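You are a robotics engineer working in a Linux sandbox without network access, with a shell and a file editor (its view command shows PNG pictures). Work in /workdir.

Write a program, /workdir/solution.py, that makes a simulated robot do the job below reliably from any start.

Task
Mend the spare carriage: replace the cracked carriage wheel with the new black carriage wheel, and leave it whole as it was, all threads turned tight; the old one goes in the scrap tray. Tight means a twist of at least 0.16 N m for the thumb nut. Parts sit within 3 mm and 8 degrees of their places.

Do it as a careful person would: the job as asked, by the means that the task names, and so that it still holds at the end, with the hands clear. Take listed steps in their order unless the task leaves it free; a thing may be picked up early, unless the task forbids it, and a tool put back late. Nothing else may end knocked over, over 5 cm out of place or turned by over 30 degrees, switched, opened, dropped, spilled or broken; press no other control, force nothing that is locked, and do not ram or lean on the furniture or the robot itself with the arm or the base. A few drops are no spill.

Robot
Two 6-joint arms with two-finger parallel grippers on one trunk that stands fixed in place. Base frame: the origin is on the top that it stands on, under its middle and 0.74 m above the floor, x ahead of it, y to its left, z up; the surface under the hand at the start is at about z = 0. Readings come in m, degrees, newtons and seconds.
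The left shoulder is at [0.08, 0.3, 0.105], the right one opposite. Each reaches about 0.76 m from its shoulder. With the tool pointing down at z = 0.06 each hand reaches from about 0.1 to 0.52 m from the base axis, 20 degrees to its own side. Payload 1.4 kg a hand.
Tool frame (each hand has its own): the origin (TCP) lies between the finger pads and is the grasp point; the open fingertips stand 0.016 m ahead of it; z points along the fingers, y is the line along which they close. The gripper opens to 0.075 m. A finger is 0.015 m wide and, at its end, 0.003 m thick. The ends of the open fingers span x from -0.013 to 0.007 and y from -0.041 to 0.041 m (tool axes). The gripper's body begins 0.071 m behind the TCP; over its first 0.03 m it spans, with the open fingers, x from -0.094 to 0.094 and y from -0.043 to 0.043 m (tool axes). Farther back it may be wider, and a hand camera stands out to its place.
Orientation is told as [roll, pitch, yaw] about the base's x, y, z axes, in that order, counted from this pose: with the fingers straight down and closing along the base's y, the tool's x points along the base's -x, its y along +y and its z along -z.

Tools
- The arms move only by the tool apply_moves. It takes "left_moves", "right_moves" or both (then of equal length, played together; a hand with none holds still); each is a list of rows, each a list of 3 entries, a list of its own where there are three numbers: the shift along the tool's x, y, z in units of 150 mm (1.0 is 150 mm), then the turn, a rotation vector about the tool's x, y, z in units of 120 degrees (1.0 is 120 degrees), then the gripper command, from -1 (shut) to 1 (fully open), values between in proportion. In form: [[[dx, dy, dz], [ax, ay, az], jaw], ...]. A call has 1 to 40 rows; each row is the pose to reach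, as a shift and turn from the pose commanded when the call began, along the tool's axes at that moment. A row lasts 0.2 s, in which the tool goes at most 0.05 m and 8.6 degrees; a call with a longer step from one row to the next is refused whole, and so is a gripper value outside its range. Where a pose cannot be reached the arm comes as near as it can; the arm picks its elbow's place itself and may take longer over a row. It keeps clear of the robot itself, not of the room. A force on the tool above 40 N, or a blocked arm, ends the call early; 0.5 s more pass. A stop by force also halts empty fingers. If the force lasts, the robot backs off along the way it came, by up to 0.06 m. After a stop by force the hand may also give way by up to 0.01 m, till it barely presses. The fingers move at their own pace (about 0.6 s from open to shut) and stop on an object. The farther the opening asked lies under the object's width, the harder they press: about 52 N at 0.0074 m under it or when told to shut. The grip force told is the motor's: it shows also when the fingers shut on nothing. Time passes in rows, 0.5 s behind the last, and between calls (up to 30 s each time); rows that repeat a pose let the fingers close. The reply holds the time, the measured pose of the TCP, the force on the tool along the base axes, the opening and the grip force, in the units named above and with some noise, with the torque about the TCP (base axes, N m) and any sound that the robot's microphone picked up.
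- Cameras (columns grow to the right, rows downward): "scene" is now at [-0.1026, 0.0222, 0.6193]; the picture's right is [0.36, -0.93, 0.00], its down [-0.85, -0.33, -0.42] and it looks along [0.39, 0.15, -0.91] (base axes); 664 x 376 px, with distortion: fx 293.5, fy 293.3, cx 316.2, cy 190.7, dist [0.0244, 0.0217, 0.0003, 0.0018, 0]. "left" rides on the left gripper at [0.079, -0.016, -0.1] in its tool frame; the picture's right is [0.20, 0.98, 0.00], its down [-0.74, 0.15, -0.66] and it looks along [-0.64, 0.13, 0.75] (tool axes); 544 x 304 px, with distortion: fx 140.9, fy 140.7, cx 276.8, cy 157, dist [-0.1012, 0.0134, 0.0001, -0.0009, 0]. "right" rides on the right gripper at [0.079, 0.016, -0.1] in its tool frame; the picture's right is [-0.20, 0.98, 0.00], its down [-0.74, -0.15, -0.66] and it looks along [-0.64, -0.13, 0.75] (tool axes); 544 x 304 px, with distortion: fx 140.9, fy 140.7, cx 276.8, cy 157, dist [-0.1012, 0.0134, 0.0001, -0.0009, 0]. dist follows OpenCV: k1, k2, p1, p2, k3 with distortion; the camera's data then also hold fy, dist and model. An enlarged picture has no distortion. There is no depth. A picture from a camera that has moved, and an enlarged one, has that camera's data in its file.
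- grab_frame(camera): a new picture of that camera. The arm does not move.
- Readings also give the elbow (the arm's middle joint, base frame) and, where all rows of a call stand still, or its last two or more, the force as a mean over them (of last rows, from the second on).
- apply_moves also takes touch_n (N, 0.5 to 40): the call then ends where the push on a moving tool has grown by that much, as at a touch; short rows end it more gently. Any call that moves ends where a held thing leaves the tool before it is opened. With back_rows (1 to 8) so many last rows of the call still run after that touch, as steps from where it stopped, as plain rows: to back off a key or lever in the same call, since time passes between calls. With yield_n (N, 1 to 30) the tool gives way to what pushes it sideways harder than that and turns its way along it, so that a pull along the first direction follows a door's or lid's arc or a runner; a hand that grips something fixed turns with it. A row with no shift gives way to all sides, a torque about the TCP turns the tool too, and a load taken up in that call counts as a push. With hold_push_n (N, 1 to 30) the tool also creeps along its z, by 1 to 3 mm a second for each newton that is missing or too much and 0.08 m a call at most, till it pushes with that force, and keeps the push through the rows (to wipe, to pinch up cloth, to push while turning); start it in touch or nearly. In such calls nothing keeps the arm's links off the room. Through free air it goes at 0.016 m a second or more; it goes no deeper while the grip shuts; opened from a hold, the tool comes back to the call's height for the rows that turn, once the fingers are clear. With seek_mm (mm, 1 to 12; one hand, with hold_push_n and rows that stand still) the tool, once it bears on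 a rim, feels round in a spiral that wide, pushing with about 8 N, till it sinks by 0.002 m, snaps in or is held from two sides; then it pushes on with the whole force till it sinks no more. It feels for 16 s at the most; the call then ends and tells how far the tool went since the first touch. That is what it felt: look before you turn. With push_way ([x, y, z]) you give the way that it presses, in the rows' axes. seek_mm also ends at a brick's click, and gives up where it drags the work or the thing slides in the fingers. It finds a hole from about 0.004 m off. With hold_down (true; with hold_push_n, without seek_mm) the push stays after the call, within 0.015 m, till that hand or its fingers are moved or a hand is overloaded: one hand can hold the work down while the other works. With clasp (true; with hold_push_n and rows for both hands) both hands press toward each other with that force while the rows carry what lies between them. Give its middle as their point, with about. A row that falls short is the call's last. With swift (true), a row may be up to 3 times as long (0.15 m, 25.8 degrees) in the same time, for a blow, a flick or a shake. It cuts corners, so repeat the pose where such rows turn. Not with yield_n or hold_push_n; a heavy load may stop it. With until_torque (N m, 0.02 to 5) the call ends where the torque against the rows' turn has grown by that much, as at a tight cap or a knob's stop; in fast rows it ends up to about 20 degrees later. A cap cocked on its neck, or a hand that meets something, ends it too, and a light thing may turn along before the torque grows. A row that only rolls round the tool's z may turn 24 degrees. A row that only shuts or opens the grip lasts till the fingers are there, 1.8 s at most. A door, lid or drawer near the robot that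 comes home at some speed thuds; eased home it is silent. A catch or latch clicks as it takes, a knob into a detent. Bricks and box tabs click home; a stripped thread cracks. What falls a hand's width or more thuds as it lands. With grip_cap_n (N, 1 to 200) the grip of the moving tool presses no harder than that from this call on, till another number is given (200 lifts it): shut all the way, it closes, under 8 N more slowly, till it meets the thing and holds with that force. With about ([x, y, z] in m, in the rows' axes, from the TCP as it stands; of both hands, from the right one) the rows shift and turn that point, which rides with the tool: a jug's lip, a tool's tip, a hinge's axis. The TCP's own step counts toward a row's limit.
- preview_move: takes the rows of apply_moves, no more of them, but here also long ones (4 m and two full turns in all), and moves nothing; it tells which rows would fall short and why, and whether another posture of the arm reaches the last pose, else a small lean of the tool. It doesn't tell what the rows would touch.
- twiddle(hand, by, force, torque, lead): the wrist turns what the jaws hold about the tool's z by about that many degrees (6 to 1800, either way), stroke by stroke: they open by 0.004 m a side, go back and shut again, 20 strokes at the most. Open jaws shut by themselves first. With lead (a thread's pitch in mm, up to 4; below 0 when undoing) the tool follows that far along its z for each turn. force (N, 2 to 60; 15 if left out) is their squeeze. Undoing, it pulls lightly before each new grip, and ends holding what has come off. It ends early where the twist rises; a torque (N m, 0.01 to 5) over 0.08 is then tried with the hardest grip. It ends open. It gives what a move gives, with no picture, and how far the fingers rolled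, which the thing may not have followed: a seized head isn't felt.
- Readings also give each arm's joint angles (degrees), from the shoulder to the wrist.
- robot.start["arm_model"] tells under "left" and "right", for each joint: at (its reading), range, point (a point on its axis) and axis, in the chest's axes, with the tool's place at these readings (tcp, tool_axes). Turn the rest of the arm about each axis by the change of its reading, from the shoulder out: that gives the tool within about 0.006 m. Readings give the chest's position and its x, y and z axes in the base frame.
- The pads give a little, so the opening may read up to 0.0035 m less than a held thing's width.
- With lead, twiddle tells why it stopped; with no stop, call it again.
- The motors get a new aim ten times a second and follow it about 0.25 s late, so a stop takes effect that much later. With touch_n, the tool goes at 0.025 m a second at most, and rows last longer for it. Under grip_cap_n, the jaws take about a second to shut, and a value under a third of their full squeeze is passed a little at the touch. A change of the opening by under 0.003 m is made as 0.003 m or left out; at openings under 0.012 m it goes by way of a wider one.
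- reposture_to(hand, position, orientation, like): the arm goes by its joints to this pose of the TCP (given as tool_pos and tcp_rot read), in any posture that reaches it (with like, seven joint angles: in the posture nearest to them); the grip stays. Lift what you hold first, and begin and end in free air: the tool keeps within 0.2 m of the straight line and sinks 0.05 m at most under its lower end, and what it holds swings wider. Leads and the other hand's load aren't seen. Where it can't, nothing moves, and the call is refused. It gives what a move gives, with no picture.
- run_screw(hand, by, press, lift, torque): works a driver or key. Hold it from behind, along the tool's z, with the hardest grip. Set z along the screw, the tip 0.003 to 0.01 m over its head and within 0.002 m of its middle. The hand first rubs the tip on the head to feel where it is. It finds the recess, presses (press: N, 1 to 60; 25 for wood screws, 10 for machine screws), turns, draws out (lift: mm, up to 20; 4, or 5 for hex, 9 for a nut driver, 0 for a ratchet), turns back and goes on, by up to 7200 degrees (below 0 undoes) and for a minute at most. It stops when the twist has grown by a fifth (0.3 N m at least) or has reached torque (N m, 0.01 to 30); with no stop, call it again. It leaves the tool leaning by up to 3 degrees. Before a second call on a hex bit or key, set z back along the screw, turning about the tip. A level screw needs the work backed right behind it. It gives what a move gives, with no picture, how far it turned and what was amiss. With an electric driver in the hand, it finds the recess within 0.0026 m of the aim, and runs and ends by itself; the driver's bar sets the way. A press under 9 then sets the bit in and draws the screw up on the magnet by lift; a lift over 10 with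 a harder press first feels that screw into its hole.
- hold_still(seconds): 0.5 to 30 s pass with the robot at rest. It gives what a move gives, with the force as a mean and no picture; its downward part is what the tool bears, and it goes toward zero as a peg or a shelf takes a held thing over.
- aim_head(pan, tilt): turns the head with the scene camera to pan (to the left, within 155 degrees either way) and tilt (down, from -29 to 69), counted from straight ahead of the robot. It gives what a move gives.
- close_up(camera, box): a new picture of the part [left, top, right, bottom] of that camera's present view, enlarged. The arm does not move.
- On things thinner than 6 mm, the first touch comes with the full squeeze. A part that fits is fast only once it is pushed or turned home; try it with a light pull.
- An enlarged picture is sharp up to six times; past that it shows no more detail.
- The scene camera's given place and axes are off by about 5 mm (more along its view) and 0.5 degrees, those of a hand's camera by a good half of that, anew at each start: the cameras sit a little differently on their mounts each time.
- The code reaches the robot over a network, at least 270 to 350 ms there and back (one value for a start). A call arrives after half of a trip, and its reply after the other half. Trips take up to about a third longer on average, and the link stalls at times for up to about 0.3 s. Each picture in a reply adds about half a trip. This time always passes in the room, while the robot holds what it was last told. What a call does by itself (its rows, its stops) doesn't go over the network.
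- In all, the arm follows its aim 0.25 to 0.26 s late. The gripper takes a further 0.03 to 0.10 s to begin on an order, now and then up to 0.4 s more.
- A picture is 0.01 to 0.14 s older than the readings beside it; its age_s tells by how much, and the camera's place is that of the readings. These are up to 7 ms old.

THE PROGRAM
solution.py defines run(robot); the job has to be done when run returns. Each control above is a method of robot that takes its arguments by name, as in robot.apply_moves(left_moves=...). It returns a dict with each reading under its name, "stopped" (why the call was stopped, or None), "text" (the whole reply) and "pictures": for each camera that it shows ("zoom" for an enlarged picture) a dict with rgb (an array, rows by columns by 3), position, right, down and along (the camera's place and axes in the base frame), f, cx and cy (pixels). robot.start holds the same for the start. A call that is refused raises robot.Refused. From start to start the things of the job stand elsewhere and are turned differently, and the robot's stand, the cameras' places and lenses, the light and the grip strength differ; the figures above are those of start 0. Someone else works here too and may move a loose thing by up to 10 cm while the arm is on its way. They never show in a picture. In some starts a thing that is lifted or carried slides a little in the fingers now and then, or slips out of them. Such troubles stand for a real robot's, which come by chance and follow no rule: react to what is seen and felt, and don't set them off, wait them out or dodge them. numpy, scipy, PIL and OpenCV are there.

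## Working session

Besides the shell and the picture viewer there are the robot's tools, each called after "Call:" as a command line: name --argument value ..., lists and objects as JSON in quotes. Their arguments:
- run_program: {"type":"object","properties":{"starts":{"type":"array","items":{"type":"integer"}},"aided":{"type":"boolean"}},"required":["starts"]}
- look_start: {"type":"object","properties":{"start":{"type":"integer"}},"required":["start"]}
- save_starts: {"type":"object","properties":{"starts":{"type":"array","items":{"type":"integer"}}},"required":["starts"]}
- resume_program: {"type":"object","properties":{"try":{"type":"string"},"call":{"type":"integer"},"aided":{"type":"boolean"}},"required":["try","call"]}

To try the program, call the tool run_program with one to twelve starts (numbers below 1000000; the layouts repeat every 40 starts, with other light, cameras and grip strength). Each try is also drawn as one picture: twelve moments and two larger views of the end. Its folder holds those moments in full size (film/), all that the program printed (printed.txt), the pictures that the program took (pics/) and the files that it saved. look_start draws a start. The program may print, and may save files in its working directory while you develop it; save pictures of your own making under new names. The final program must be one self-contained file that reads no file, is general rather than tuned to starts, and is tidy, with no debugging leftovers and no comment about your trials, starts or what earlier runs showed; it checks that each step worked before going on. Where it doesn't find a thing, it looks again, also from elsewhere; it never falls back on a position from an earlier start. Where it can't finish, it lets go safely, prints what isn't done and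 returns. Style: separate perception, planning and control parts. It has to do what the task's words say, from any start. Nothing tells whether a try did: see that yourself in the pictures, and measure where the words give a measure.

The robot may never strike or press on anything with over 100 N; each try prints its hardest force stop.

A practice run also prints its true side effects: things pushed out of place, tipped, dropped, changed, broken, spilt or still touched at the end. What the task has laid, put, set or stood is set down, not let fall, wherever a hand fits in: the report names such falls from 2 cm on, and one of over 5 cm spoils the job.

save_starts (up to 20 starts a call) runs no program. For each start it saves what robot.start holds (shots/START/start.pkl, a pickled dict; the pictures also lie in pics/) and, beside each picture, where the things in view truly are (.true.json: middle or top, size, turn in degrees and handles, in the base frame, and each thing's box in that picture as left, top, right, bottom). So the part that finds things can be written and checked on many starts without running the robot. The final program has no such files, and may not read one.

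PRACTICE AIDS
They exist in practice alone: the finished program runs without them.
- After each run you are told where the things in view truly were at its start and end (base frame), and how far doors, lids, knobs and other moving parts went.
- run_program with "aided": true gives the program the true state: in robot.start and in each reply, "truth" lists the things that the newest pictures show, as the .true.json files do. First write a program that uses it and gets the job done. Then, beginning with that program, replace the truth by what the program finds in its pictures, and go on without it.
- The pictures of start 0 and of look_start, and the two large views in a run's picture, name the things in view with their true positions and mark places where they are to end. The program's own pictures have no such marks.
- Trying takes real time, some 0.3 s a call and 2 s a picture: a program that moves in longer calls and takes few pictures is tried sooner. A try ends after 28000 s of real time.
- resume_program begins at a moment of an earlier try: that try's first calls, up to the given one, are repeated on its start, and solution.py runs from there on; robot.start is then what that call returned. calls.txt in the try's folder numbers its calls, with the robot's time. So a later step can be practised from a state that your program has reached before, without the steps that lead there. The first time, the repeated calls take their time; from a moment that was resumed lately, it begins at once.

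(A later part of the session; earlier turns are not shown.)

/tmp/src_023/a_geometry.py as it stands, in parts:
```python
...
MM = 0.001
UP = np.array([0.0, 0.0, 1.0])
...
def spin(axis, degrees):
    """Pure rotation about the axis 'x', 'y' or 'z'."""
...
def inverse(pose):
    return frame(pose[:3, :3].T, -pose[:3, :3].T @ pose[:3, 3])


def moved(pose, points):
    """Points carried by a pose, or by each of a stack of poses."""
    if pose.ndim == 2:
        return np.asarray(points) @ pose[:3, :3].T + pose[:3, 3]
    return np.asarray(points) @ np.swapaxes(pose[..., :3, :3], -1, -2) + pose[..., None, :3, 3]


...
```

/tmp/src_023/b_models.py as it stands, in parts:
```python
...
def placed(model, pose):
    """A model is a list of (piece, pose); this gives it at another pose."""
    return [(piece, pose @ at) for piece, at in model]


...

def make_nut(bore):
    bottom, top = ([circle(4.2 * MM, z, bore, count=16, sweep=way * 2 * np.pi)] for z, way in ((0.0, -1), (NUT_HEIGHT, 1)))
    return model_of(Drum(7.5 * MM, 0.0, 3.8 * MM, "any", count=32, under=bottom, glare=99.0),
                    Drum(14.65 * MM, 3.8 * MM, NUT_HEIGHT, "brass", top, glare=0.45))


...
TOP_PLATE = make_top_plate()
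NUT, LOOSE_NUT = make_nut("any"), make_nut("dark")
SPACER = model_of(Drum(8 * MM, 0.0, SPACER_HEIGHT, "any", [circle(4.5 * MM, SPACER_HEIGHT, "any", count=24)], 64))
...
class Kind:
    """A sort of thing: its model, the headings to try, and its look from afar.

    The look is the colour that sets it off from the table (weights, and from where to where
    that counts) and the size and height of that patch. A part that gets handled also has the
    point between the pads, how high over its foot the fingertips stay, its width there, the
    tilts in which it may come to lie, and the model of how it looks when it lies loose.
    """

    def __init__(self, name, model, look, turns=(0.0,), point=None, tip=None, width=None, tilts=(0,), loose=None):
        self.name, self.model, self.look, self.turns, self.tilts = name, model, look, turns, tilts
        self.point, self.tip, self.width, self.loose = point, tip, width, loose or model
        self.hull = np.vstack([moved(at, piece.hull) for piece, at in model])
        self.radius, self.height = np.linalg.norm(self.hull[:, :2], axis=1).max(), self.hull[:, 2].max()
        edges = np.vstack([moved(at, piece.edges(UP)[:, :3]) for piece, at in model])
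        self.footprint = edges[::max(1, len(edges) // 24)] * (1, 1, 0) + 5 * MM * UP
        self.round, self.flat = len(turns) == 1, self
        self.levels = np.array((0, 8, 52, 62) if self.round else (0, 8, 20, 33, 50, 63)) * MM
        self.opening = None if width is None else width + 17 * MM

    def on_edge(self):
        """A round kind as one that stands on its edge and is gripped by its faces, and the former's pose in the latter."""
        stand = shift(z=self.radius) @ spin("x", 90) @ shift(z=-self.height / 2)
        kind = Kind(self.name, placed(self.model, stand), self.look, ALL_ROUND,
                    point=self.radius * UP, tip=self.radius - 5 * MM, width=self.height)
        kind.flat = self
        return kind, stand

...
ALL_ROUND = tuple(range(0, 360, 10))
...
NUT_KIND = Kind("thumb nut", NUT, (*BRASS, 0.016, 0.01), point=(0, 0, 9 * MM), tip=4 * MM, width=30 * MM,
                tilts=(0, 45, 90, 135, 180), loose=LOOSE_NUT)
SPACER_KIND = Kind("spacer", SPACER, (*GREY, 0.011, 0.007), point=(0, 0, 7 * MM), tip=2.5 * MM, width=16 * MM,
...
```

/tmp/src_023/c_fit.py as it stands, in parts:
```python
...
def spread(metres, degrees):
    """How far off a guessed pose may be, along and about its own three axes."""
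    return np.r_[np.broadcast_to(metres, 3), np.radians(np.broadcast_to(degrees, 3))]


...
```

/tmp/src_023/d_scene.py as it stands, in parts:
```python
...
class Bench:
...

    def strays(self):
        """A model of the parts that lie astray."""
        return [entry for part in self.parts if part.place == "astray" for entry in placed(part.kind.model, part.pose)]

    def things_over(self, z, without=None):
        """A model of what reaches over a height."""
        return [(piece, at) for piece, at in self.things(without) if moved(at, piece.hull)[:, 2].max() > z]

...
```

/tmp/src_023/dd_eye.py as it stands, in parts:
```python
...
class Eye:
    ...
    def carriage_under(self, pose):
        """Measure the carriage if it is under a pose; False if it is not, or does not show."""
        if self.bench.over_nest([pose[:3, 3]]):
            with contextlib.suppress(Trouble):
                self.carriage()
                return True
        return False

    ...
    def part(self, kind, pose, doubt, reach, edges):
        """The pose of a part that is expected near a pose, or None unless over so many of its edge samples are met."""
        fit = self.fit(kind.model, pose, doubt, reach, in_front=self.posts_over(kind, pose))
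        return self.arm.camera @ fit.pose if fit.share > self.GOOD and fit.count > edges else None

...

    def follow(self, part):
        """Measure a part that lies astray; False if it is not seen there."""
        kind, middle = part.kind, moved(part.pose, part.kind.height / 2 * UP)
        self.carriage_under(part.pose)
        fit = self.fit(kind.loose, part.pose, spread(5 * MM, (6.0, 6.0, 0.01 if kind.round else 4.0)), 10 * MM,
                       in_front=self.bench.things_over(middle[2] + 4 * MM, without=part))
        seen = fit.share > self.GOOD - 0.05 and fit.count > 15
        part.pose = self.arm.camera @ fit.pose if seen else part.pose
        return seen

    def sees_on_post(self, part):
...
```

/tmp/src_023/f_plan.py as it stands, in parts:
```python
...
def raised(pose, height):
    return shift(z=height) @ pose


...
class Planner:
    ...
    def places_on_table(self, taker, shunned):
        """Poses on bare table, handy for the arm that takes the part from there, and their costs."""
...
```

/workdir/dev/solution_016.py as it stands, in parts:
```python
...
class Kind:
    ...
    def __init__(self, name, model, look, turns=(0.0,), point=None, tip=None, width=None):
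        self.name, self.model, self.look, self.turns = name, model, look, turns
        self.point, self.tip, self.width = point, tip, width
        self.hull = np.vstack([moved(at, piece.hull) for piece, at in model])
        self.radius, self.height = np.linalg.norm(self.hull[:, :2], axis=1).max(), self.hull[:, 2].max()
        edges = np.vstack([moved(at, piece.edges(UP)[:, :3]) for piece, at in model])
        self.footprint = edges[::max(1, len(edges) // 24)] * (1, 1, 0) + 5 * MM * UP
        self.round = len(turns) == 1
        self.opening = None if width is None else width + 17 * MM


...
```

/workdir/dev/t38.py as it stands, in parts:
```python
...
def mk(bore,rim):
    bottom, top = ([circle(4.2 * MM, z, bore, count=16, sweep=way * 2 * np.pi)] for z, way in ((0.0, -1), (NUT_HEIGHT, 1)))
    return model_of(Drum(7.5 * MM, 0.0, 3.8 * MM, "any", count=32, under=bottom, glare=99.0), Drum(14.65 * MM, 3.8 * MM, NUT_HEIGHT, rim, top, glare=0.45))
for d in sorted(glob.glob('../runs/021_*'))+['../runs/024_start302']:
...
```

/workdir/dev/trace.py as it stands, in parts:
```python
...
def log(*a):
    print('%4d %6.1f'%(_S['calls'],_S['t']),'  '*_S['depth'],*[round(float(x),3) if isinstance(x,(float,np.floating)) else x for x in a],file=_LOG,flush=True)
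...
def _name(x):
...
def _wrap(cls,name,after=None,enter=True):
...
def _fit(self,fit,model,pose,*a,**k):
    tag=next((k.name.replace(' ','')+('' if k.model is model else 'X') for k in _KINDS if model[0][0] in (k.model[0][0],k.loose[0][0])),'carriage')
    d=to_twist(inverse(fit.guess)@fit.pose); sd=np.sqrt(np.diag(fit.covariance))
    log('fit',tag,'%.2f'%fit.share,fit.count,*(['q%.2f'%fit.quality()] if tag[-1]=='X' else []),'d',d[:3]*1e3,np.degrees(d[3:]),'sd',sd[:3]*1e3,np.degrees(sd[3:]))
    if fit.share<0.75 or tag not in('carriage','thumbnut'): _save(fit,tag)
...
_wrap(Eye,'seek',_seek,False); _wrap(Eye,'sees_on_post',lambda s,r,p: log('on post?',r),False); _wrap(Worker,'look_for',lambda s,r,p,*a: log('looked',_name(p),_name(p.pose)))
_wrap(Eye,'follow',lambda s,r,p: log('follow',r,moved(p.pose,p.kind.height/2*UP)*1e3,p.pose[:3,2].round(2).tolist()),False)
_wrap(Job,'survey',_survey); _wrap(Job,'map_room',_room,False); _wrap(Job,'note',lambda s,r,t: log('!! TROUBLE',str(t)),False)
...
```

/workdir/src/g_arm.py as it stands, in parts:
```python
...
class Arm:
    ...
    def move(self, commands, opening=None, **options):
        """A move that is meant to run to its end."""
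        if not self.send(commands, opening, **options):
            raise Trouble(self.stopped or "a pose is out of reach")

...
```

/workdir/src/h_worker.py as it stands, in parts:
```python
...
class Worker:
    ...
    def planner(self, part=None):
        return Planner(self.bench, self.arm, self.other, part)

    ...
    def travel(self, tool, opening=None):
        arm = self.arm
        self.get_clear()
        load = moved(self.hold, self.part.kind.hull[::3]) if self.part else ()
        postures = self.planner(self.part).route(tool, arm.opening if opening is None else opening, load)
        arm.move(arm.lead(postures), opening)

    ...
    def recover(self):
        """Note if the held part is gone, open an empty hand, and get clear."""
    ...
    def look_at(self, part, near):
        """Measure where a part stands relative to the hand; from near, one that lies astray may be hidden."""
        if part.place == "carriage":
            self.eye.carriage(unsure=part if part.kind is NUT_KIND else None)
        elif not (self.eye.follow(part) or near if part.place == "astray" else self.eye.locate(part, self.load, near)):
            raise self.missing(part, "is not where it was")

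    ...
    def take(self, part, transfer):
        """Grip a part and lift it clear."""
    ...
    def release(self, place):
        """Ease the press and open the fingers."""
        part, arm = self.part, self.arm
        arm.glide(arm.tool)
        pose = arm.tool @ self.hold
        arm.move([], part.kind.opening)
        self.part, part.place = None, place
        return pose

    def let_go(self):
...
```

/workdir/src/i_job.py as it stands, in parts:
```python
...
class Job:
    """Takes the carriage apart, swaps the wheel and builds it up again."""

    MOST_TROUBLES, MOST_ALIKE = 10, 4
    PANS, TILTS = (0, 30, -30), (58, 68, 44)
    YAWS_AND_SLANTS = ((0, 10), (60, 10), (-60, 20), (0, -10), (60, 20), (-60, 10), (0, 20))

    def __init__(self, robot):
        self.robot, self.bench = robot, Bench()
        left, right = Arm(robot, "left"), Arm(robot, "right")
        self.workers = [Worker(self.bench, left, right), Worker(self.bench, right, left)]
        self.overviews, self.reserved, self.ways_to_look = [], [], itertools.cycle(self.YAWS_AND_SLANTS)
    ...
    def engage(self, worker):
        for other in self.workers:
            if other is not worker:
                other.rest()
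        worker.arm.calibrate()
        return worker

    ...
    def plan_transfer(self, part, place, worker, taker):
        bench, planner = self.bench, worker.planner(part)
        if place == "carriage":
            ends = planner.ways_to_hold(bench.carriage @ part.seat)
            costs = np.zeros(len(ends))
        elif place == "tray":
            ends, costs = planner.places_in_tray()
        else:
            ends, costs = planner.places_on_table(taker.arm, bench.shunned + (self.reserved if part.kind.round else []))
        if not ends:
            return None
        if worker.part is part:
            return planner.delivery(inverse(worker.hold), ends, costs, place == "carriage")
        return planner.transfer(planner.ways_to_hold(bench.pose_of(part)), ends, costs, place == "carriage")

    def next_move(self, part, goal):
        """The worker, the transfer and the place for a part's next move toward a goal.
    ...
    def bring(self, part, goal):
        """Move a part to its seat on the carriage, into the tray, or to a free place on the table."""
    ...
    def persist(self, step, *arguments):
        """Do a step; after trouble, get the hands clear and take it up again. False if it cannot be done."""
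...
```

View /tmp/m.png

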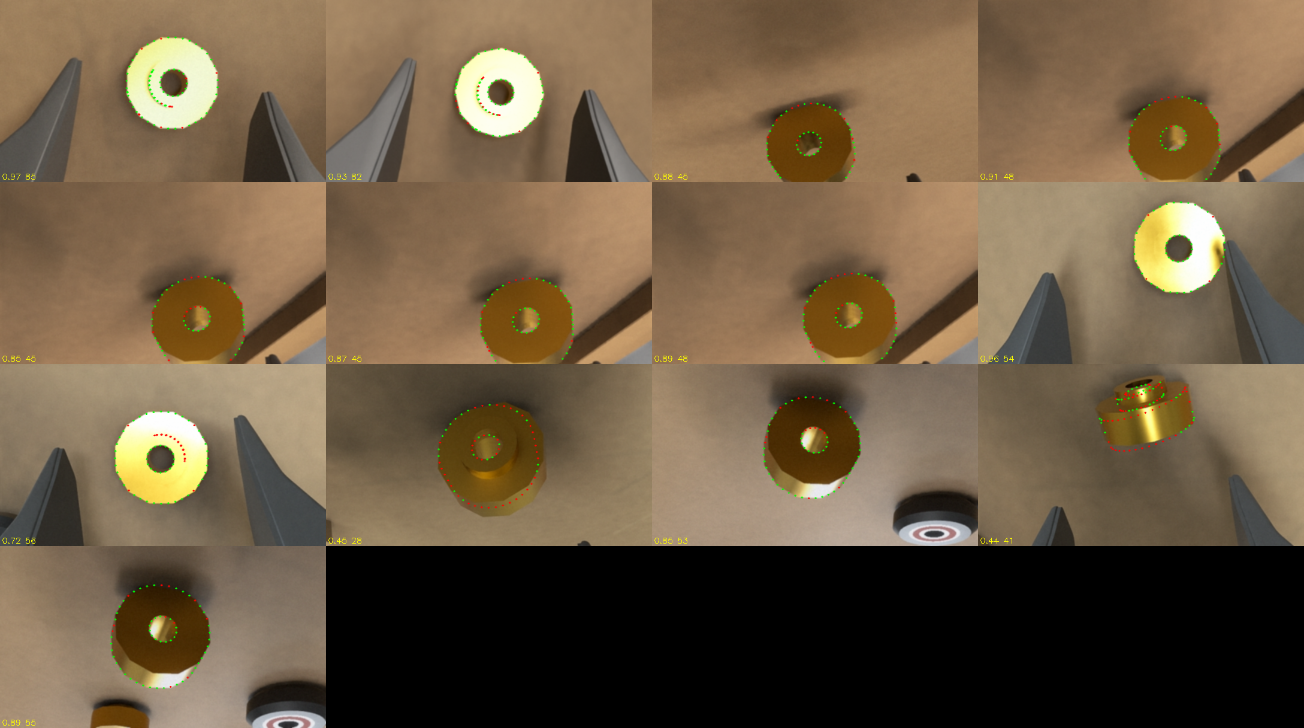

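```bash
cd /workdir; cp -r src /tmp/src_024; python3 - <<'E'
import sys; sys.path.append('/workdir/dev'); from sub import sub
sub('src/b_models.py','def make_nut(bore):','def make_nut(bore, rim="brass"):')
sub('src/b_models.py','NUT_HEIGHT, "brass", top, glare=0.45))','NUT_HEIGHT, rim, top, glare=0.45))')
sub('src/b_models.py','NUT, LOOSE_NUT = make_nut("any"), make_nut("dark")','NUT, LOOSE_NUT, GLEAMING_NUT = make_nut("any"), make_nut("dark"), make_nut("any", "any")')
sub('src/b_models.py','''tilts in which it may come to lie, and the model of how it looks when it lies loose.
    """

    def __init__(self, name, model, look, turns=(0.0,), point=None, tip=None, width=None, tilts=(0,), loose=None):
''','''tilts in which it may come to lie, and models of how it looks when it lies loose and when
    it mirrors the light.
    """

    def __init__(self, name, model, look, turns=(0.0,), point=None, tip=None, width=None, tilts=(0,), loose=None,
                 gleaming=None):
''')
sub('src/b_models.py','''        self.point, self.tip, self.width, self.loose = point, tip, width, loose or model
''','''        self.point, self.tip, self.width = point, tip, width
        self.loose, self.gleaming = loose or model, gleaming or loose or model
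''')
sub('src/b_models.py','''        kind = Kind(self.name, placed(self.model, stand), self.look, ALL_ROUND,
                    point=self.radius * UP, tip=self.radius - 5 * MM, width=self.height)
''','''        kind = Kind(self.name, placed(self.model, stand), self.look, ALL_ROUND, point=self.radius * UP,
                    tip=self.radius - 5 * MM, width=self.height, gleaming=placed(self.gleaming, stand))
''')
sub('src/b_models.py','loose=LOOSE_NUT)','loose=LOOSE_NUT, gleaming=GLEAMING_NUT)')
sub('src/dd_eye.py','''    def follow(self, part):
        """Measure a part that lies astray; False if it is not seen there."""
        kind, middle = part.kind, moved(part.pose, part.kind.height / 2 * UP)
        self.carriage_under(part.pose)
        fit = self.fit(kind.loose, part.pose, spread(5 * MM, (6.0, 6.0, 0.01 if kind.round else 4.0)), 10 * MM,
                       in_front=self.bench.things_over(middle[2] + 4 * MM, without=part))
        seen = fit.share > self.GOOD - 0.05 and fit.count > 15
        part.pose = self.arm.camera @ fit.pose if seen else part.pose
        return seen
''','''    def follow(self, part, near):
        """Measure a part that lies astray; False if it is not seen there. A second look asks for a clearer match."""
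        kind, middle = part.kind, moved(part.pose, part.kind.height / 2 * UP)
        self.carriage_under(part.pose)
        for model, reach, least in ((kind.loose, 10 * MM, self.GOOD - 0.05),
                                    (kind.gleaming, 10 * MM if near else 22 * MM, self.GOOD + 0.1)):
            fit = self.fit(model, part.pose, spread(reach / 2, (6.0, 6.0, 0.01 if kind.round else 4.0)), reach,
                           in_front=self.bench.things_over(middle[2] + 4 * MM, without=part))
            if fit.share > least and fit.count > 15:
                part.pose = self.arm.camera @ fit.pose
                return True
        return False
''')
sub('src/h_worker.py','self.eye.follow(part) or near','self.eye.follow(part, near) or near')
sub('src/h_worker.py','''        pose = arm.tool @ self.hold
        arm.move([], part.kind.opening)
        self.part, part.place = None, place
        return pose
''','''        pose = arm.tool @ self.hold
        arm.move([], part.kind.opening)
        self.part, part.place, part.pose = None, place, pose
        return pose
''')
sub('src/d_scene.py','''    def strays(self):
        """A model of the parts that lie astray."""
        return [entry for part in self.parts if part.place == "astray" for entry in placed(part.kind.model, part.pose)]
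''','''    def strays(self, place="astray"):
        """A model of the parts that lie astray, or of the lost ones where they were last known to be."""
        return [entry for part in self.parts if part.place == place for entry in placed(part.kind.model, part.pose)]
''')
sub('src/i_job.py','''            ends, costs = planner.places_on_table(taker.arm, bench.shunned + (self.reserved if part.kind.round else []))
''','''            shunned = bench.shunned + bench.strays("lost") + (self.reserved if part.kind.round else [])
            ends, costs = planner.places_on_table(taker.arm, shunned)
''')
sub('src/i_job.py','MOST_TROUBLES, MOST_ALIKE = 10, 4','MOST_TROUBLES, MOST_ALIKE = 14, 6')
sub('dev/trace.py',"_wrap(Eye,'follow',lambda s,r,p:","_wrap(Eye,'follow',lambda s,r,p,n:")
sub('dev/trace.py',"(k.model[0][0],k.loose[0][0])","(k.model[0][0],k.loose[0][0],k.gleaming[0][0])")
E
grep -n 'place *=\|\.place, ' src/*.py | grep -v '==' | grep -i lost
cat > dev/drops2.py <<'E'

# test only: let go of parts on purpose over the bare table, at any lean, and fetch them again
def _drop_test(self):
    b=self.bench; rng=np.random.default_rng(int(abs(self.robot.start['left_tool_pos'][0])*1e5)+_SEED); out=[]
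    if not self.persist(self.survey): return ['survey']
    def drop(part):
        self.bring(part,'table')
        w,t,pl=self.next_move(part,'table'); self.engage(w).take(part,t)
        pose=raised(t.end,rng.uniform(.05,.09))@spin('y',rng.uniform(-25,35))@spin('x',rng.uniform(-25,25))
        w.travel(pose@inverse(w.hold))
        log('!! INJECT drop of',part.kind.name,'at',_name(pose))
        w.arm.move([],w.arm.opening+0.006); w.arm.move([],0.0); w.recover()
    def cycle(part,n):
        if not self.persist(self.remove,part): out.append(part.kind.name+' remove failed'); return False
        for k in range(n):
            t0=_S['t']
            if not self.persist(drop,part): out.append(part.kind.name+' take failed'); return False
            ok=self.persist(self.remove,part); out.append('%s:%d(%.0fs)'%(part.kind.name[-5:],ok,_S['t']-t0)); log('!! RESULT',out[-1])
            if not ok: return False
        return True
    cycle(b.nuts[0],_N[0]); cycle(b.new_wheel,_N[1])
    return out
Job.run=_drop_test
_SEED=3; _N=(7,2)
E
dev/build.sh dev/trace.py dev/drops2.py; cd dev; python3 t6.py 22 28 3
```

```text
src/d_scene.py:158:        self.place, self.tried = "lost" if seat is None else "carriage", []
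src/dd_eye.py:131:            part.place = "lost"
src/h_worker.py:64:                self.part, part.place, part.pose = None, "lost", arm.tool @ self.hold
src/h_worker.py:73:        part.pose, part.place = self.bench.pose_of(part), "lost"
src/h_worker.py:220:            part.place = "lost"
src/i_job.py:167:            part.place = "lost"
22 right 3s S0/180 0:0.6, S10/180 0:2.0, S5/180 -10:1.7, 15:2.8, 0:0.8, 30:3.7|10:0.4, 0:0.0|10:0.4, 0:0.0, 15:1.3, 0:0.0, 0:1.3, -10:0.9
28 left 3s S0/180 0:0.5, S10/180 0:1.4, S10/180 15:1.6, 15:2.5, 0:0.7, 20:1.3|--, -30:6.4|--, 0:0.0, 15:1.2, 0:0.0, 0:0.6, 15:0.8
3 right 3s S0/180 0:0.5, S10/180 15:1.4, S10/180 0:1.2, 15:2.0, 0:0.7, 30:4.0|15:0.9, 0:0.0|--, 0:0.0, 15:0.8, 0:0.0, 15:0.9, 0:0.6
```

Call:
run_program --starts '[302,28,13,5,36,20]' --aided true

```text
start 302: the program ran to its end; ended at 1926 s after 1098 calls; force stops 0; side effects: none; picture: runs/025_start302/film.png
truly, at the start (base frame, m): wheel spacer middle [0.32, -0.07, 0.014], turned -90.0 degrees; wheel spacer middle [0.32, -0.07, 0.038], turned -90.0 degrees; black carriage wheel middle [0.235, -0.066, 0.006], turned 179.0 degrees; wheel spacer middle [0.396, -0.018, 0.014], turned -90.0 degrees; wheel spacer middle [0.396, -0.018, 0.038], turned -90.0 degrees; black carriage wheel middle [0.396, -0.018, 0.026], turned -90.0 degrees; black carriage wheel middle [0.396, -0.122, 0.026], turned -90.0 degrees; top plate middle [0.358, -0.07, 0.058], turned -90.0 degrees; thumb nut middle [0.32, -0.07, 0.06], turned -90.0 degrees; thumb nut middle [0.396, -0.018, 0.06], turned -90.0 degrees; thumb nut middle [0.396, -0.122, 0.06], turned -90.0 degrees; cracked carriage wheel middle [0.32, -0.07, 0.026], turned -90.0 degrees; scrap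 tray top [0.335, 0.198, 0.004], turned -70.0 degrees; scrap tray middle [0.335, 0.198, 0.015], turned -70.0 degrees; leaflet middle [0.569, -0.165, 0.133], turned -93.0 degrees; carriage plate middle [0.36, -0.07, 0.032], turned -90.0 degrees
truly, at the end (base frame, m): wheel spacer middle [0.32, -0.071, 0.014], turned -89.0 degrees; black carriage wheel middle [0.251, -0.147, 0.006], turned 34.0 degrees; wheel spacer middle [0.395, -0.018, 0.014], turned -89.0 degrees; wheel spacer middle [0.395, -0.018, 0.038], turned -89.0 degrees; black carriage wheel middle [0.395, -0.018, 0.026], turned -89.0 degrees; black carriage wheel middle [0.397, -0.122, 0.026], turned -89.0 degrees; top plate middle [0.358, -0.07, 0.058], turned -89.0 degrees; thumb nut middle [0.349, -0.252, 0.007], turned 33.0 degrees; thumb nut middle [0.395, -0.018, 0.06], turned -89.0 degrees; thumb nut middle [0.397, -0.122, 0.06], turned -89.0 degrees; cracked carriage wheel middle [0.32, -0.071, 0.026], turned -89.0 degrees; scrap tray top [0.335, 0.198, 0.004], turned -70.0 degrees; carriage plate middle [0.36, -0.07, 0.032], turned -89.0 degrees; leaflet middle [0.569, -0.165, 0.133], turned -93.0 degrees; scrap tray middle [0.335, 0.198, 0.015], turned -70.0 degrees
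Trouble: the thumb nut does not come between the fingers
Trouble: stopped in row 6 (right hand): the held thing left the tool; the commanded pose is now the measured one
Trouble: the thumb nut does not come between the fingers
Trouble: stopped in row 7 (right hand): the held thing left the tool; the commanded pose is now the measured one
Trouble: the thumb nut does not come between the fingers
Trouble: the thumb nut does not come between the fingers
Trouble: the thumb nut does not come between the fingers
Trouble: the thumb nut does not come between the fingers
Trouble: the thumb nut does not come between the fingers
Trouble: the thumb nut does not come between the fingers
Trouble: the thumb nut does not come between the fingers
Trouble: the thumb nut does not come between the fingers
Trouble: the thumb nut does not come between the fingers
Trouble: the thumb nut does not come between the fingers
Not done: b nut:1(194s); b nut:1(147s); b nut:1(522s); b nut:1(283s); b nut:1(272s); b nut:1(145s); b nut:1(129s); wheel:1(31s); wheel:1(29s)

start 28: the program ran to its end; ended at 1480 s after 782 calls; force stops 1, the hardest at 47 N; side effects: none; picture: runs/025_start28/film.png
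truly, at the start (base frame, m): black carriage wheel middle [0.174, 0.288, 0.006], turned -167.0 degrees; wheel spacer middle [0.444, 0.238, 0.014], turned -135.0 degrees; wheel spacer middle [0.444, 0.238, 0.038], turned -135.0 degrees; black carriage wheel middle [0.444, 0.238, 0.026], turned -135.0 degrees; wheel spacer middle [0.371, 0.164, 0.014], turned -135.0 degrees; black carriage wheel middle [0.371, 0.164, 0.026], turned -135.0 degrees; top plate middle [0.38, 0.228, 0.058], turned -135.0 degrees; thumb nut middle [0.354, 0.255, 0.06], turned -135.0 degrees; thumb nut middle [0.444, 0.238, 0.06], turned -135.0 degrees; thumb nut middle [0.371, 0.164, 0.06], turned -135.0 degrees; cracked carriage wheel middle [0.354, 0.255, 0.026], turned -135.0 degrees; scrap tray top [0.563, 0.335, 0.004], turned -134.0 degrees; carriage plate middle [0.382, 0.226, 0.032], turned -135.0 degrees; scrap tray middle [0.563, 0.335, 0.015], turned -134.0 degrees; duct tape middle [0.233, -0.361, 0.024], turned -115.0 degrees; leaflet middle [0.532, 0.041, 0.133], turned -130.0 degrees
truly, at the end (base frame, m): black carriage wheel middle [0.276, 0.108, 0.006], turned 156.0 degrees; black carriage wheel middle [0.444, 0.239, 0.026], turned -135.0 degrees; black carriage wheel middle [0.371, 0.165, 0.026], turned -135.0 degrees; top plate middle [0.38, 0.229, 0.058], turned -135.0 degrees; thumb nut middle [0.158, -0.047, 0.007], turned 22.0 degrees; thumb nut middle [0.444, 0.239, 0.06], turned -135.0 degrees; thumb nut middle [0.371, 0.165, 0.06], turned -135.0 degrees; cracked carriage wheel middle [0.354, 0.256, 0.026], turned -135.0 degrees; scrap tray top [0.563, 0.335, 0.004], turned -134.0 degrees; carriage plate middle [0.382, 0.227, 0.032], turned -135.0 degrees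; leaflet middle [0.532, 0.041, 0.133], turned -130.0 degrees; duct tape middle [0.233, -0.361, 0.024], turned -115.0 degrees; scrap tray middle [0.563, 0.335, 0.015], turned -134.0 degrees
Trouble: stopped in row 17 (left hand): the held thing left the tool; the commanded pose is now the measured one
Trouble: the thumb nut does not come between the fingers
Trouble: the thumb nut does not come between the fingers
Trouble: the thumb nut does not come between the fingers
Trouble: stopped in row 4 (left hand): the force on the tool passed its limit at 47 N (the readings are from after the stop); the commanded pose is now the measured one
Trouble: the thumb nut does not come between the fingers
Trouble: a pose is out of reach
Not done: b nut:1(25s); b nut:1(143s); b nut:1(159s); b nut:1(182s); b nut:1(169s); b nut:1(252s); b nut:1(291s); wheel:1(40s); wheel:1(37s)

start 13: the program ran to its end; ended at 1006 s after 601 calls; force stops 0; side effects: none; picture: runs/025_start13/film.png
truly, at the start (base frame, m): black carriage wheel middle [0.106, 0.079, 0.006], turned -65.0 degrees; wheel spacer middle [0.444, 0.238, 0.014], turned -135.0 degrees; wheel spacer middle [0.444, 0.238, 0.038], turned -135.0 degrees; black carriage wheel middle [0.444, 0.238, 0.026], turned -135.0 degrees; wheel spacer middle [0.371, 0.164, 0.014], turned -135.0 degrees; wheel spacer middle [0.371, 0.164, 0.038], turned -135.0 degrees; black carriage wheel middle [0.371, 0.164, 0.026], turned -135.0 degrees; top plate middle [0.38, 0.228, 0.058], turned -135.0 degrees; thumb nut middle [0.354, 0.255, 0.06], turned -135.0 degrees; thumb nut middle [0.444, 0.238, 0.06], turned -135.0 degrees; thumb nut middle [0.371, 0.164, 0.06], turned -135.0 degrees; cracked carriage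 wheel middle [0.354, 0.255, 0.026], turned -135.0 degrees; scrap tray top [0.58, 0.455, 0.004], turned -141.0 degrees; carriage plate middle [0.382, 0.226, 0.032], turned -135.0 degrees; duct tape middle [0.233, -0.361, 0.024], turned -115.0 degrees; scrap tray middle [0.58, 0.455, 0.015], turned -141.0 degrees
truly, at the end (base frame, m): black carriage wheel middle [0.371, 0.42, 0.006], turned -69.0 degrees; black carriage wheel middle [0.444, 0.238, 0.026], turned -134.0 degrees; black carriage wheel middle [0.371, 0.164, 0.026], turned -134.0 degrees; top plate middle [0.381, 0.228, 0.058], turned -135.0 degrees; thumb nut middle [0.284, 0.35, 0.007], turned 139.0 degrees; thumb nut middle [0.444, 0.238, 0.06], turned -134.0 degrees; thumb nut middle [0.371, 0.164, 0.06], turned -134.0 degrees; cracked carriage wheel middle [0.354, 0.254, 0.026], turned -135.0 degrees; scrap tray top [0.58, 0.455, 0.004], turned -141.0 degrees; carriage plate middle [0.382, 0.226, 0.032], turned -134.0 degrees; scrap tray middle [0.58, 0.455, 0.015], turned -141.0 degrees; duct tape middle [0.233, -0.361, 0.024], turned -115.0 degrees; leaflet middle [0.631, 0.113, 0.133], turned -127.0 degrees
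Trouble: the thumb nut does not come between the fingers
Trouble: the thumb nut does not come between the fingers
Not done: b nut:1(121s); b nut:1(204s); b nut:1(43s); b nut:1(138s); b nut:1(27s); b nut:1(165s); b nut:1(73s); wheel:1(34s); wheel:1(28s)

start 5: the program ran to its end; ended at 1544 s after 867 calls; force stops 0; side effects: none; picture: runs/025_start5/film.png
truly, at the start (base frame, m): wheel spacer middle [0.389, 0.148, 0.014], turned -135.0 degrees; wheel spacer middle [0.389, 0.148, 0.038], turned -135.0 degrees; black carriage wheel middle [0.272, -0.039, 0.006], turned -33.0 degrees; wheel spacer middle [0.479, 0.132, 0.014], turned -135.0 degrees; black carriage wheel middle [0.479, 0.132, 0.026], turned -135.0 degrees; wheel spacer middle [0.406, 0.058, 0.014], turned -135.0 degrees; wheel spacer middle [0.406, 0.058, 0.038], turned -135.0 degrees; black carriage wheel middle [0.406, 0.058, 0.026], turned -135.0 degrees; top plate middle [0.416, 0.122, 0.058], turned -135.0 degrees; thumb nut middle [0.389, 0.148, 0.06], turned -135.0 degrees; thumb nut middle [0.479, 0.132, 0.06], turned -135.0 degrees; thumb nut middle [0.406, 0.058, 0.06], turned -135.0 degrees; cracked carriage wheel middle [0.389, 0.148, 0.026], turned -135.0 degrees; scrap tray top [0.559, 0.273, 0.004], turned -108.0 degrees; scrap tray middle [0.559, 0.273, 0.015], turned -108.0 degrees; duct tape middle [0.269, -0.467, 0.024], turned -115.0 degrees
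truly, at the end (base frame, m): black carriage wheel middle [0.246, 0.029, 0.006], turned -32.0 degrees; black carriage wheel middle [0.479, 0.132, 0.026], turned -134.0 degrees; wheel spacer middle [0.407, 0.058, 0.014], turned -134.0 degrees; wheel spacer middle [0.407, 0.058, 0.038], turned -134.0 degrees; black carriage wheel middle [0.407, 0.058, 0.026], turned -134.0 degrees; top plate middle [0.416, 0.121, 0.058], turned -134.0 degrees; thumb nut middle [0.288, 0.196, 0.007], turned -94.0 degrees; thumb nut middle [0.479, 0.132, 0.06], turned -134.0 degrees; thumb nut middle [0.407, 0.058, 0.06], turned -134.0 degrees; cracked carriage wheel middle [0.389, 0.148, 0.026], turned -134.0 degrees; scrap tray top [0.559, 0.273, 0.004], turned -108.0 degrees; carriage plate middle [0.417, 0.12, 0.032], turned -134.0 degrees; leaflet middle [0.585, -0.115, 0.133], turned -131.0 degrees; duct tape middle [0.269, -0.467, 0.024], turned -115.0 degrees; scrap tray middle [0.559, 0.273, 0.015], turned -108.0 degrees
Trouble: the thumb nut does not come between the fingers
Trouble: the thumb nut does not come between the fingers
Trouble: the thumb nut does not come between the fingers
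Trouble: the thumb nut does not come between the fingers
Trouble: the thumb nut does not come between the fingers
Trouble: something is in the way of the thumb nut
Trouble: the thumb nut does not come between the fingers
Trouble: the thumb nut does not come between the fingers
Not done: b nut:1(195s); b nut:1(253s); b nut:1(256s); b nut:1(164s); b nut:1(113s); b nut:1(226s); b nut:1(96s); wheel:1(29s); wheel:1(38s)

start 36: the program ran to its end; ended at 1780 s after 948 calls; force stops 1, the hardest at 40 N; side effects: none; picture: runs/025_start36/film.png
truly, at the start (base frame, m): wheel spacer middle [0.424, 0.184, 0.014], turned -135.0 degrees; black carriage wheel middle [0.269, 0.168, 0.006], turned -68.0 degrees; wheel spacer middle [0.515, 0.167, 0.014], turned -135.0 degrees; black carriage wheel middle [0.515, 0.167, 0.026], turned -135.0 degrees; wheel spacer middle [0.441, 0.093, 0.014], turned -135.0 degrees; wheel spacer middle [0.441, 0.093, 0.038], turned -135.0 degrees; black carriage wheel middle [0.441, 0.093, 0.026], turned -135.0 degrees; top plate middle [0.451, 0.157, 0.058], turned -135.0 degrees; thumb nut middle [0.424, 0.184, 0.06], turned -135.0 degrees; thumb nut middle [0.515, 0.167, 0.06], turned -135.0 degrees; thumb nut middle [0.441, 0.093, 0.06], turned -135.0 degrees; cracked carriage wheel middle [0.424, 0.184, 0.026], turned -135.0 degrees; scrap tray top [0.601, 0.342, 0.004], turned -160.0 degrees; carriage plate middle [0.453, 0.156, 0.032], turned -135.0 degrees; duct tape middle [0.304, -0.431, 0.024], turned -115.0 degrees; scrap tray middle [0.601, 0.342, 0.015], turned -160.0 degrees
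truly, at the end (base frame, m): black carriage wheel middle [0.284, 0.078, 0.006], turned -71.0 degrees; black carriage wheel middle [0.515, 0.168, 0.026], turned -135.0 degrees; wheel spacer middle [0.441, 0.094, 0.038], turned -135.0 degrees; black carriage wheel middle [0.441, 0.094, 0.026], turned -135.0 degrees; top plate middle [0.451, 0.157, 0.058], turned -135.0 degrees; thumb nut middle [0.186, 0.078, 0.007], turned -150.0 degrees; thumb nut middle [0.515, 0.168, 0.06], turned -135.0 degrees; thumb nut middle [0.441, 0.094, 0.06], turned -135.0 degrees; cracked carriage wheel middle [0.425, 0.185, 0.026], turned -135.0 degrees; scrap tray top [0.601, 0.342, 0.004], turned -160.0 degrees; carriage plate middle [0.453, 0.157, 0.032], turned -135.0 degrees; leaflet middle [0.598, -0.005, 0.133], turned -136.0 degrees; duct tape middle [0.304, -0.431, 0.024], turned -115.0 degrees; scrap tray middle [0.601, 0.342, 0.015], turned -160.0 degrees
Trouble: the thumb nut does not come between the fingers
Trouble: the thumb nut does not come between the fingers
Trouble: the thumb nut does not come between the fingers
Trouble: stopped in row 3 (left hand): the force on the tool passed its limit at 40 N (the readings are from after the stop); the commanded pose is now the measured one
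Trouble: the thumb nut does not come between the fingers
Trouble: the thumb nut does not come between the fingers
Trouble: the thumb nut does not come between the fingers
Trouble: stopped in row 8 (left hand): the held thing left the tool; the commanded pose is now the measured one
Trouble: the thumb nut does not come between the fingers
Trouble: the thumb nut does not come between the fingers
Trouble: the thumb nut does not come between the fingers
Not done: b nut:1(174s); b nut:1(41s); b nut:1(463s); b nut:1(294s); b nut:1(178s); b nut:1(208s); b nut:1(163s); wheel:1(51s); wheel:1(29s)

start 20: the program ran to its end; ended at 1206 s after 684 calls; force stops 0; side effects: none; picture: runs/025_start20/film.png
truly, at the start (base frame, m): black carriage wheel middle [0.352, 0.115, 0.006], turned -139.0 degrees; wheel spacer middle [0.479, 0.273, 0.014], turned -135.0 degrees; wheel spacer middle [0.479, 0.273, 0.038], turned -135.0 degrees; black carriage wheel middle [0.479, 0.273, 0.026], turned -135.0 degrees; wheel spacer middle [0.406, 0.199, 0.014], turned -135.0 degrees; black carriage wheel middle [0.406, 0.199, 0.026], turned -135.0 degrees; top plate middle [0.416, 0.263, 0.058], turned -135.0 degrees; thumb nut middle [0.389, 0.29, 0.06], turned -135.0 degrees; thumb nut middle [0.479, 0.273, 0.06], turned -135.0 degrees; thumb nut middle [0.406, 0.199, 0.06], turned -135.0 degrees; cracked carriage wheel middle [0.389, 0.29, 0.026], turned -135.0 degrees; scrap tray top [0.569, 0.488, 0.004], turned -140.0 degrees; carriage plate middle [0.417, 0.262, 0.032], turned -135.0 degrees; duct tape middle [0.269, -0.325, 0.024], turned -115.0 degrees; leaflet middle [0.578, 0.095, 0.133], turned -130.0 degrees; scrap tray middle [0.569, 0.488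, 0.015], turned -140.0 degrees
truly, at the end (base frame, m): wheel spacer middle [0.39, 0.29, 0.038], turned -135.0 degrees; black carriage wheel middle [0.395, 0.452, 0.006], turned -88.0 degrees; black carriage wheel middle [0.481, 0.273, 0.026], turned -135.0 degrees; wheel spacer middle [0.407, 0.2, 0.014], turned -135.0 degrees; wheel spacer middle [0.407, 0.2, 0.038], turned -135.0 degrees; black carriage wheel middle [0.407, 0.2, 0.026], turned -135.0 degrees; top plate middle [0.417, 0.264, 0.058], turned -135.0 degrees; thumb nut middle [0.27, 0.17, 0.007], turned 171.0 degrees; thumb nut middle [0.481, 0.273, 0.06], turned -135.0 degrees; thumb nut middle [0.407, 0.199, 0.06], turned -135.0 degrees; cracked carriage wheel middle [0.391, 0.29, 0.026], turned -135.0 degrees; scrap tray top [0.569, 0.488, 0.004], turned -140.0 degrees; carriage plate middle [0.419, 0.262, 0.032], turned -135.0 degrees; scrap tray middle [0.569, 0.488, 0.015], turned -140.0 degrees; duct tape middle [0.269, -0.325, 0.024], turned -115.0 degrees; leaflet middle [0.578, 0.095, 0.133], turned -130.0 degrees
Trouble: the thumb nut does not come between the fingers
Trouble: the thumb nut does not come between the fingers
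Trouble: the thumb nut does not come between the fingers
Trouble: the thumb nut does not come between the fingers
Trouble: stopped in row 5 (left hand): the held thing left the tool; the commanded pose is now the measured one
Trouble: the thumb nut does not come between the fingers
Not done: b nut:1(186s); b nut:1(88s); b nut:1(54s); b nut:1(271s); b nut:1(27s); b nut:1(197s); b nut:1(145s); wheel:1(33s); wheel:1(33s)
```

```bash
cd /workdir; for s in 302 5; do echo == $s; grep -B22 "TROUBLE.*between the fingers" runs/025_start$s/log.txt | grep "seek\|take\|follow\|settled\|TROUBLE\|TEXT" | sed 's/  */ /g; s/array//g; s/thumb nut/nut/g; s/ sag.*//' | cut -c1-200 | head -70; done
```

```text
== 302
 105 206.1 follow True [ 319.1 -224.2 6.2] [-0.04, -0.0, -1.0]
 108 208.6 follow True [ 319.4 -224.7 5.1] [-0.09, 0.02, -1.0]
 109 214.1 settled [ 0.5 2.2 16.1] [ 1.5 -0.7 -0. ]
 111 214.1 follow True [ 319.5 -223.2 6. ] [-0.1, 0.03, -0.99]
 113 220.2 settled [ 0.9 1.1 16.2] [ 1.3 -1. -0.2]
 114 220.2 follow True [ 319.8 -223.3 10. ] [-0.07, 0.02, -1.0]
 116 225.8 settled [0.1 1.6 9.1] [ 0.8 -0.4 -0.3]
 118 225.8 follow True [ 319. -223.1 5.6] [-0.06, 0.01, -1.0]
 119 230.9 settled [ 0.6 0.9 12.9] [ 1.5 -0.6 -0.2]
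 121 230.9 follow True [ 319.2 -223.2 5.3] [-0.06, 0.02, -1.0]
 123 237.0 settled [ 0.3 1.3 12.7] [ 1.3 -0.8 -0.1]
 123 237.0 !! TROUBLE the nut does not come between the fingers
 361 671.6 follow True [ 335.2 -271.5 6.9] [-0.06, -0.0, -1.0]
 364 674.1 follow True [ 335.8 -273. 6.5] [-0.06, 0.0, -1.0]
 365 679.4 settled [-1.2 1. 12.2] [0.3 0.3 0.1]
 367 679.4 follow True [ 334.9 -271.6 5.4] [-0.07, 0.0, -1.0]
 369 685.6 settled [-0.3 -0.1 12.7] [ 0.6 -0.3 -0. ]
 371 685.6 follow True [ 335.1 -271.5 5.4] [-0.09, 0.01, -1.0]
 373 691.7 settled [ 0.3 0.3 14.9] [ 0.4 -0.4 -0.2]
 375 691.7 follow True [ 334.8 -271.5 5. ] [-0.1, 0.02, -0.99]
 377 697.9 settled [ 0.4 0. 16.5] [ 1. -0.8 -0.1]
 379 697.9 follow True [ 334.5 -271.2 4.6] [-0.11, 0.04, -0.99]
 381 704.0 settled [ 1. -0.3 18.8] [ 1.1 -1.1 -0.3]
 381 704.0 !! TROUBLE the nut does not come between the fingers
 420 776.0 follow True [ 337.8 -269.4 6.9] [-0.05, 0.03, -1.0]
 423 778.6 follow True [ 337.2 -268.5 5.4] [-0.11, 0.01, -0.99]
 424 783.8 settled [ 4. -1.3 14.8] [ 1.2 -1.6 -1.1]
 426 783.8 follow True [ 337.7 -268.7 5.5] [-0.07, 0.01, -1.0]
 427 789.0 settled [ 3.3 -1. 11.8] [ 0.9 -1.2 -1.2]
 429 789.0 follow True [ 338.1 -268.8 5.7] [-0.06, 0.01, -1.0]
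 430 793.9 settled [ 2.5 -1. 11. ] [ 0.8 -1.3 -1.1]
 432 793.9 follow True [ 337.8 -268.7 5.4] [-0.07, 0.01, -1.0]
 433 798.7 settled [ 3.1 -0.9 12.2] [ 0.6 -0.6 -1. ]
 435 798.7 follow True [ 337.4 -268.3 4.2] [-0.1, 0.04, -0.99]
 436 803.8 settled [ 3.4 -1.7 16.7] [ 0.4 -1.1 -0.9]
 436 803.8 !! TROUBLE the nut does not come between the fingers
 446 813.9 > take right nut(astray 7.5) T(cost 33.9 lean 150 end [363.5 -251.0 18.6 h-171 t70.0])
 448 826.3 follow True [ 339.4 -269. 8.4] [0.01, -0.0, -1.0]
 450 827.8 follow True [ 338.9 -271.9 9.8] [0.02, -0.01, -1.0]
 451 832.4 settled [-3.4 2.7 -0.1] [-1.2 0.3 0.8]
 452 832.4 follow True [ 340.2 -270.1 7. ] [0.04, 0.01, -1.0]
 453 836.5 settled [-4.8 1.1 3.1] [-1.6 0.4 1. ]
 454 836.5 follow True [ 340.3 -269.8 6.9] [0.05, 0.02, -1.0]
 455 840.7 settled [-4.8 0.5 3.6] [-1.6 0.9 0.9]
 456 840.7 follow True [ 340.5 -270.2 7. ] [0.05, -0.01, -1.0]
 458 846.1 settled [-4.8 1.1 3. ] [-1.7 0.5 0.8]
 459 846.1 follow True [ 340.6 -270. 6.4] [0.06, 0.01, -1.0]
 460 850.5 settled [-4.9 0.7 3.9] [-1.7 1.1 0.9]
 460 850.5 !! TROUBLE the nut does not come between the fingers
 503 920.1 > take right nut(astray 7.5) T(cost 9.8 lean 50 end [368.8 -250.2 1.3 h9 t10.0])
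 505 930.6 follow True [ 206.2 -157.9 10.9] [0.25, -0.97, -0.03]
 507 932.4 follow True [ 204.8 -157.1 11.8] [0.25, -0.97, -0.04]
 508 937.2 settled [-6. 0.8 7.5] [ 1.2 2.3 -0.6]
 509 937.2 follow True [ 205.1 -156.4 9.9] [0.26, -0.96, -0.04]
 511 942.6 settled [-6.3 0.1 9.5] [ 1.5 2.4 -1. ]
 512 942.6 follow True [ 205. -156.1 9.5] [0.27, -0.96, -0.04]
 514 948.1 settled [-6.3 -0.3 10.6] [ 1.4 2.9 -1.1]
 515 948.1 follow True [ 204.9 -155.9 8.8] [0.27, -0.96, -0.05]
 517 953.7 settled [-6.3 -0.1 10.7] [ 1. 2.7 -1.1]
 518 953.7 follow True [ 204.6 -156. 9.1] [0.26, -0.96, -0.04]
 520 959.2 settled [-5.9 -0.1 10.5] [ 1.5 2.4 -1. ]
 520 959.2 !! TROUBLE the nut does not come between the fingers
 601 1083.2 > take right nut(astray 7.5) T(cost 31.9 lean 140 end [363.2 -251.1 16.9 h-171 t80.0])
 603 1092.9 follow True [ 224.7 -277.5 10.9] [-0.03, -0.04, -1.0]
 605 1094.9 follow True [ 224.3 -277.7 12.6] [-0.03, -0.04, -1.0]
 606 1099.7 settled [-1.5 -0. 7.5] [ 0.5 1.1 -0.1]
 607 1099.7 follow True [ 224.7 -277.8 13.1] [-0.04, -0.06, -1.0]
 608 1104.0 settled [-2.1 0.9 7.6] [ 1.2 0.9 -0.1]
 609 1104.0 follow True [ 224.8 -277.2 13.3] [-0.04, -0.08, -1.0]
 610 1108.4 settled [-2.2 0.7 9.3] [ 0.7 1.1 -0.1]
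== 5
 109 209.6 follow True [304.9 193.1 9. ] [-0.01, 0.0, -1.0]
 112 212.2 follow True [304.8 191.3 9.4] [-0.05, -0.0, -1.0]
 113 217.7 settled [0.8 0.6 8.8] [-0.2 0.4 0.1]
 115 217.7 follow True [304.2 191.7 7.6] [-0.09, -0.01, -1.0]
 117 223.8 settled [ 2.1 0.1 14.6] [-1.1 -0.6 0.3]
 118 223.8 follow True [305. 191.7 12.4] [-0.07, -0.01, -1.0]
 120 229.2 settled [ 1. -0.4 8.5] [-0.6 -0.2 0.2]
 122 229.2 follow True [303.7 191.4 7.3] [-0.11, -0.01, -0.99]
 123 234.4 settled [ 3.1 -0.1 17.3] [-1.2 -0.6 0.4]
 124 234.4 follow True [305. 191.5 12.4] [-0.07, -0.0, -1.0]
 126 240.0 settled [ 1.4 -0.5 8.7] [-0.6 0.2 0.5]
 126 240.0 !! TROUBLE the nut does not come between the fingers
 222 415.2 follow True [305.6 170.4 7.7] [-0.04, -0.0, -1.0]
 225 418.0 follow True [305.5 170.1 7.6] [-0.08, 0.01, -1.0]
 226 423.4 settled [ 1. -0.2 11.3] [-1. -0.7 0. ]
 228 423.4 follow True [304.8 169.6 6.6] [-0.11, -0.01, -0.99]
 229 428.6 settled [ 2.1 -0.2 15.4] [-1.4 -1. 0.3]
 230 428.6 follow True [305.5 169.1 11.1] [-0.07, -0.02, -1.0]
 232 434.1 settled [ 1.8 -0.3 9.5] [-0.5 0.1 0.4]
 233 434.1 follow True [305.9 169.1 11.4] [-0.07, -0.02, -1.0]
 234 438.5 settled [ 0.8 -0.1 8.3] [-0.7 -0.7 0.4]
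 236 438.5 follow True [304.6 168.9 6.9] [-0.1, -0.03, -0.99]
 237 443.7 settled [ 2.6 0. 16. ] [-1. -0.8 0.3]
 237 443.7 !! TROUBLE the nut does not come between the fingers
 279 514.0 > take left nut(astray 7.5) T(cost 9.2 lean 50 end [229.1 130.9 1.3 h-45 t10.0])
 281 525.2 follow True [227.9 132.5 16.5] [0.27, 0.96, -0.02]
 283 527.0 follow True [226.5 132.4 15.4] [0.26, 0.96, -0.03]
 284 531.6 settled [-4.9 -0.3 1.6] [-0.3 1.8 0.3]
 285 531.6 follow True [227.4 131.8 13.7] [0.26, 0.96, -0.04]
 286 536.0 settled [-5.6 -0.1 3.8] [-0.4 1.9 0.2]
 287 536.0 follow True [227. 131.1 12. ] [0.27, 0.96, -0.05]
 289 541.5 settled [-4.9 0.5 7.5] [-0.8 1.8 0.7]
 290 541.5 follow True [226.8 130.7 11.3] [0.26, 0.96, -0.05]
 292 547.0 settled [-4.3 1. 8.5] [-1.1 1.5 0.6]
 293 547.0 follow True [227.1 130.8 11.2] [0.26, 0.96, -0.06]
 295 552.5 settled [-4.2 0.3 8.5] [-0.5 2.2 1. ]
 295 552.5 !! TROUBLE the nut does not come between the fingers
 362 661.8 follow True [236.3 218.7 7.5] [-0.02, 0.0, -1.0]
 365 664.4 follow True [235.8 218.8 7.9] [-0.04, -0.01, -1.0]
 366 669.7 settled [-1.5 -0.9 10.1] [-1.2 0.1 0.1]
 368 669.7 follow True [235.8 218.1 6.7] [-0.09, -0.01, -1.0]
 370 675.7 settled [-0.4 -0.9 16.3] [-1.9 0.1 0.4]
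 371 675.7 follow True [236.3 218.1 11.1] [-0.08, 0.0, -1.0]
 373 681.2 settled [-0.7 -1.6 9.9] [-0.7 0.6 0.1]
 374 681.2 follow True [236.9 217.4 11.7] [-0.06, -0.06, -1.0]
 376 686.7 settled [-1.6 0.5 11.9] [-0.9 1. 0.1]
 378 686.7 follow True [235.6 217.5 6.6] [-0.1, -0.04, -0.99]
 380 692.9 settled [ 0.6 -0.4 18.5] [-1.6 -0.1 0.5]
 380 692.9 !! TROUBLE the nut does not come between the fingers
 392 711.6 follow True [234.8 217.1 6.7] [-0.01, -0.0, -1.0]
 394 714.4 follow True [235.2 215.9 8.8] [-0.02, 0.03, -1.0]
 395 719.2 settled [-1.9 1.5 8.1] [ 0.7 0.2 -0.1]
 397 719.2 follow True [236. 217.1 6.4] [0.02, 0.06, -1.0]
 398 724.2 settled [-2.4 0. 13.5] [ 0.5 1.6 -0.4]
 400 724.2 follow True [236.3 217.3 5.8] [0.07, 0.06, -1.0]
 402 730.4 settled [-3.3 -0.2 15. ] [ 0.4 2.7 -0.3]
 403 730.4 follow True [235.9 216.8 7.6] [-0.0, 0.01, -1.0]
 405 736.1 settled [-1.7 1.4 7.9] [ 1.1 1.1 -0.3]
 407 736.1 follow True [236.4 217.3 6.4] [0.01, 0.02, -1.0]
 409 742.2 settled [-2.3 0.8 9.2] [ 0.8 1.2 -0.3]
 409 742.2 !! TROUBLE the nut does not come between the fingers
 656 1189.1 follow True [304.9 225.9 8.4] [-0.02, 0.01, -1.0]
 659 1191.6 follow True [305. 224.4 8.6] [-0.06, 0.0, -1.0]
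 660 1197.2 settled [2.3 0.1 9.1] [-0.2 -0.6 0.4]
 662 1197.2 follow True [305. 224.9 7.4] [-0.1, -0.0, -0.99]
 663 1202.2 settled [ 2.8 -0.4 15.1] [-1.4 -0.9 0.4]
 664 1202.2 follow True [306.1 224.2 12.3] [-0.05, -0.07, -1.0]
 666 1207.7 settled [0.2 0.9 8.5] [0.4 0.2 0.2]
 668 1207.7 follow True [305. 224.5 7.5] [-0.1, -0.02, -0.99]
 669 1212.8 settled [ 1.8 -0.6 15. ] [-1.5 -1.2 0.6]
```

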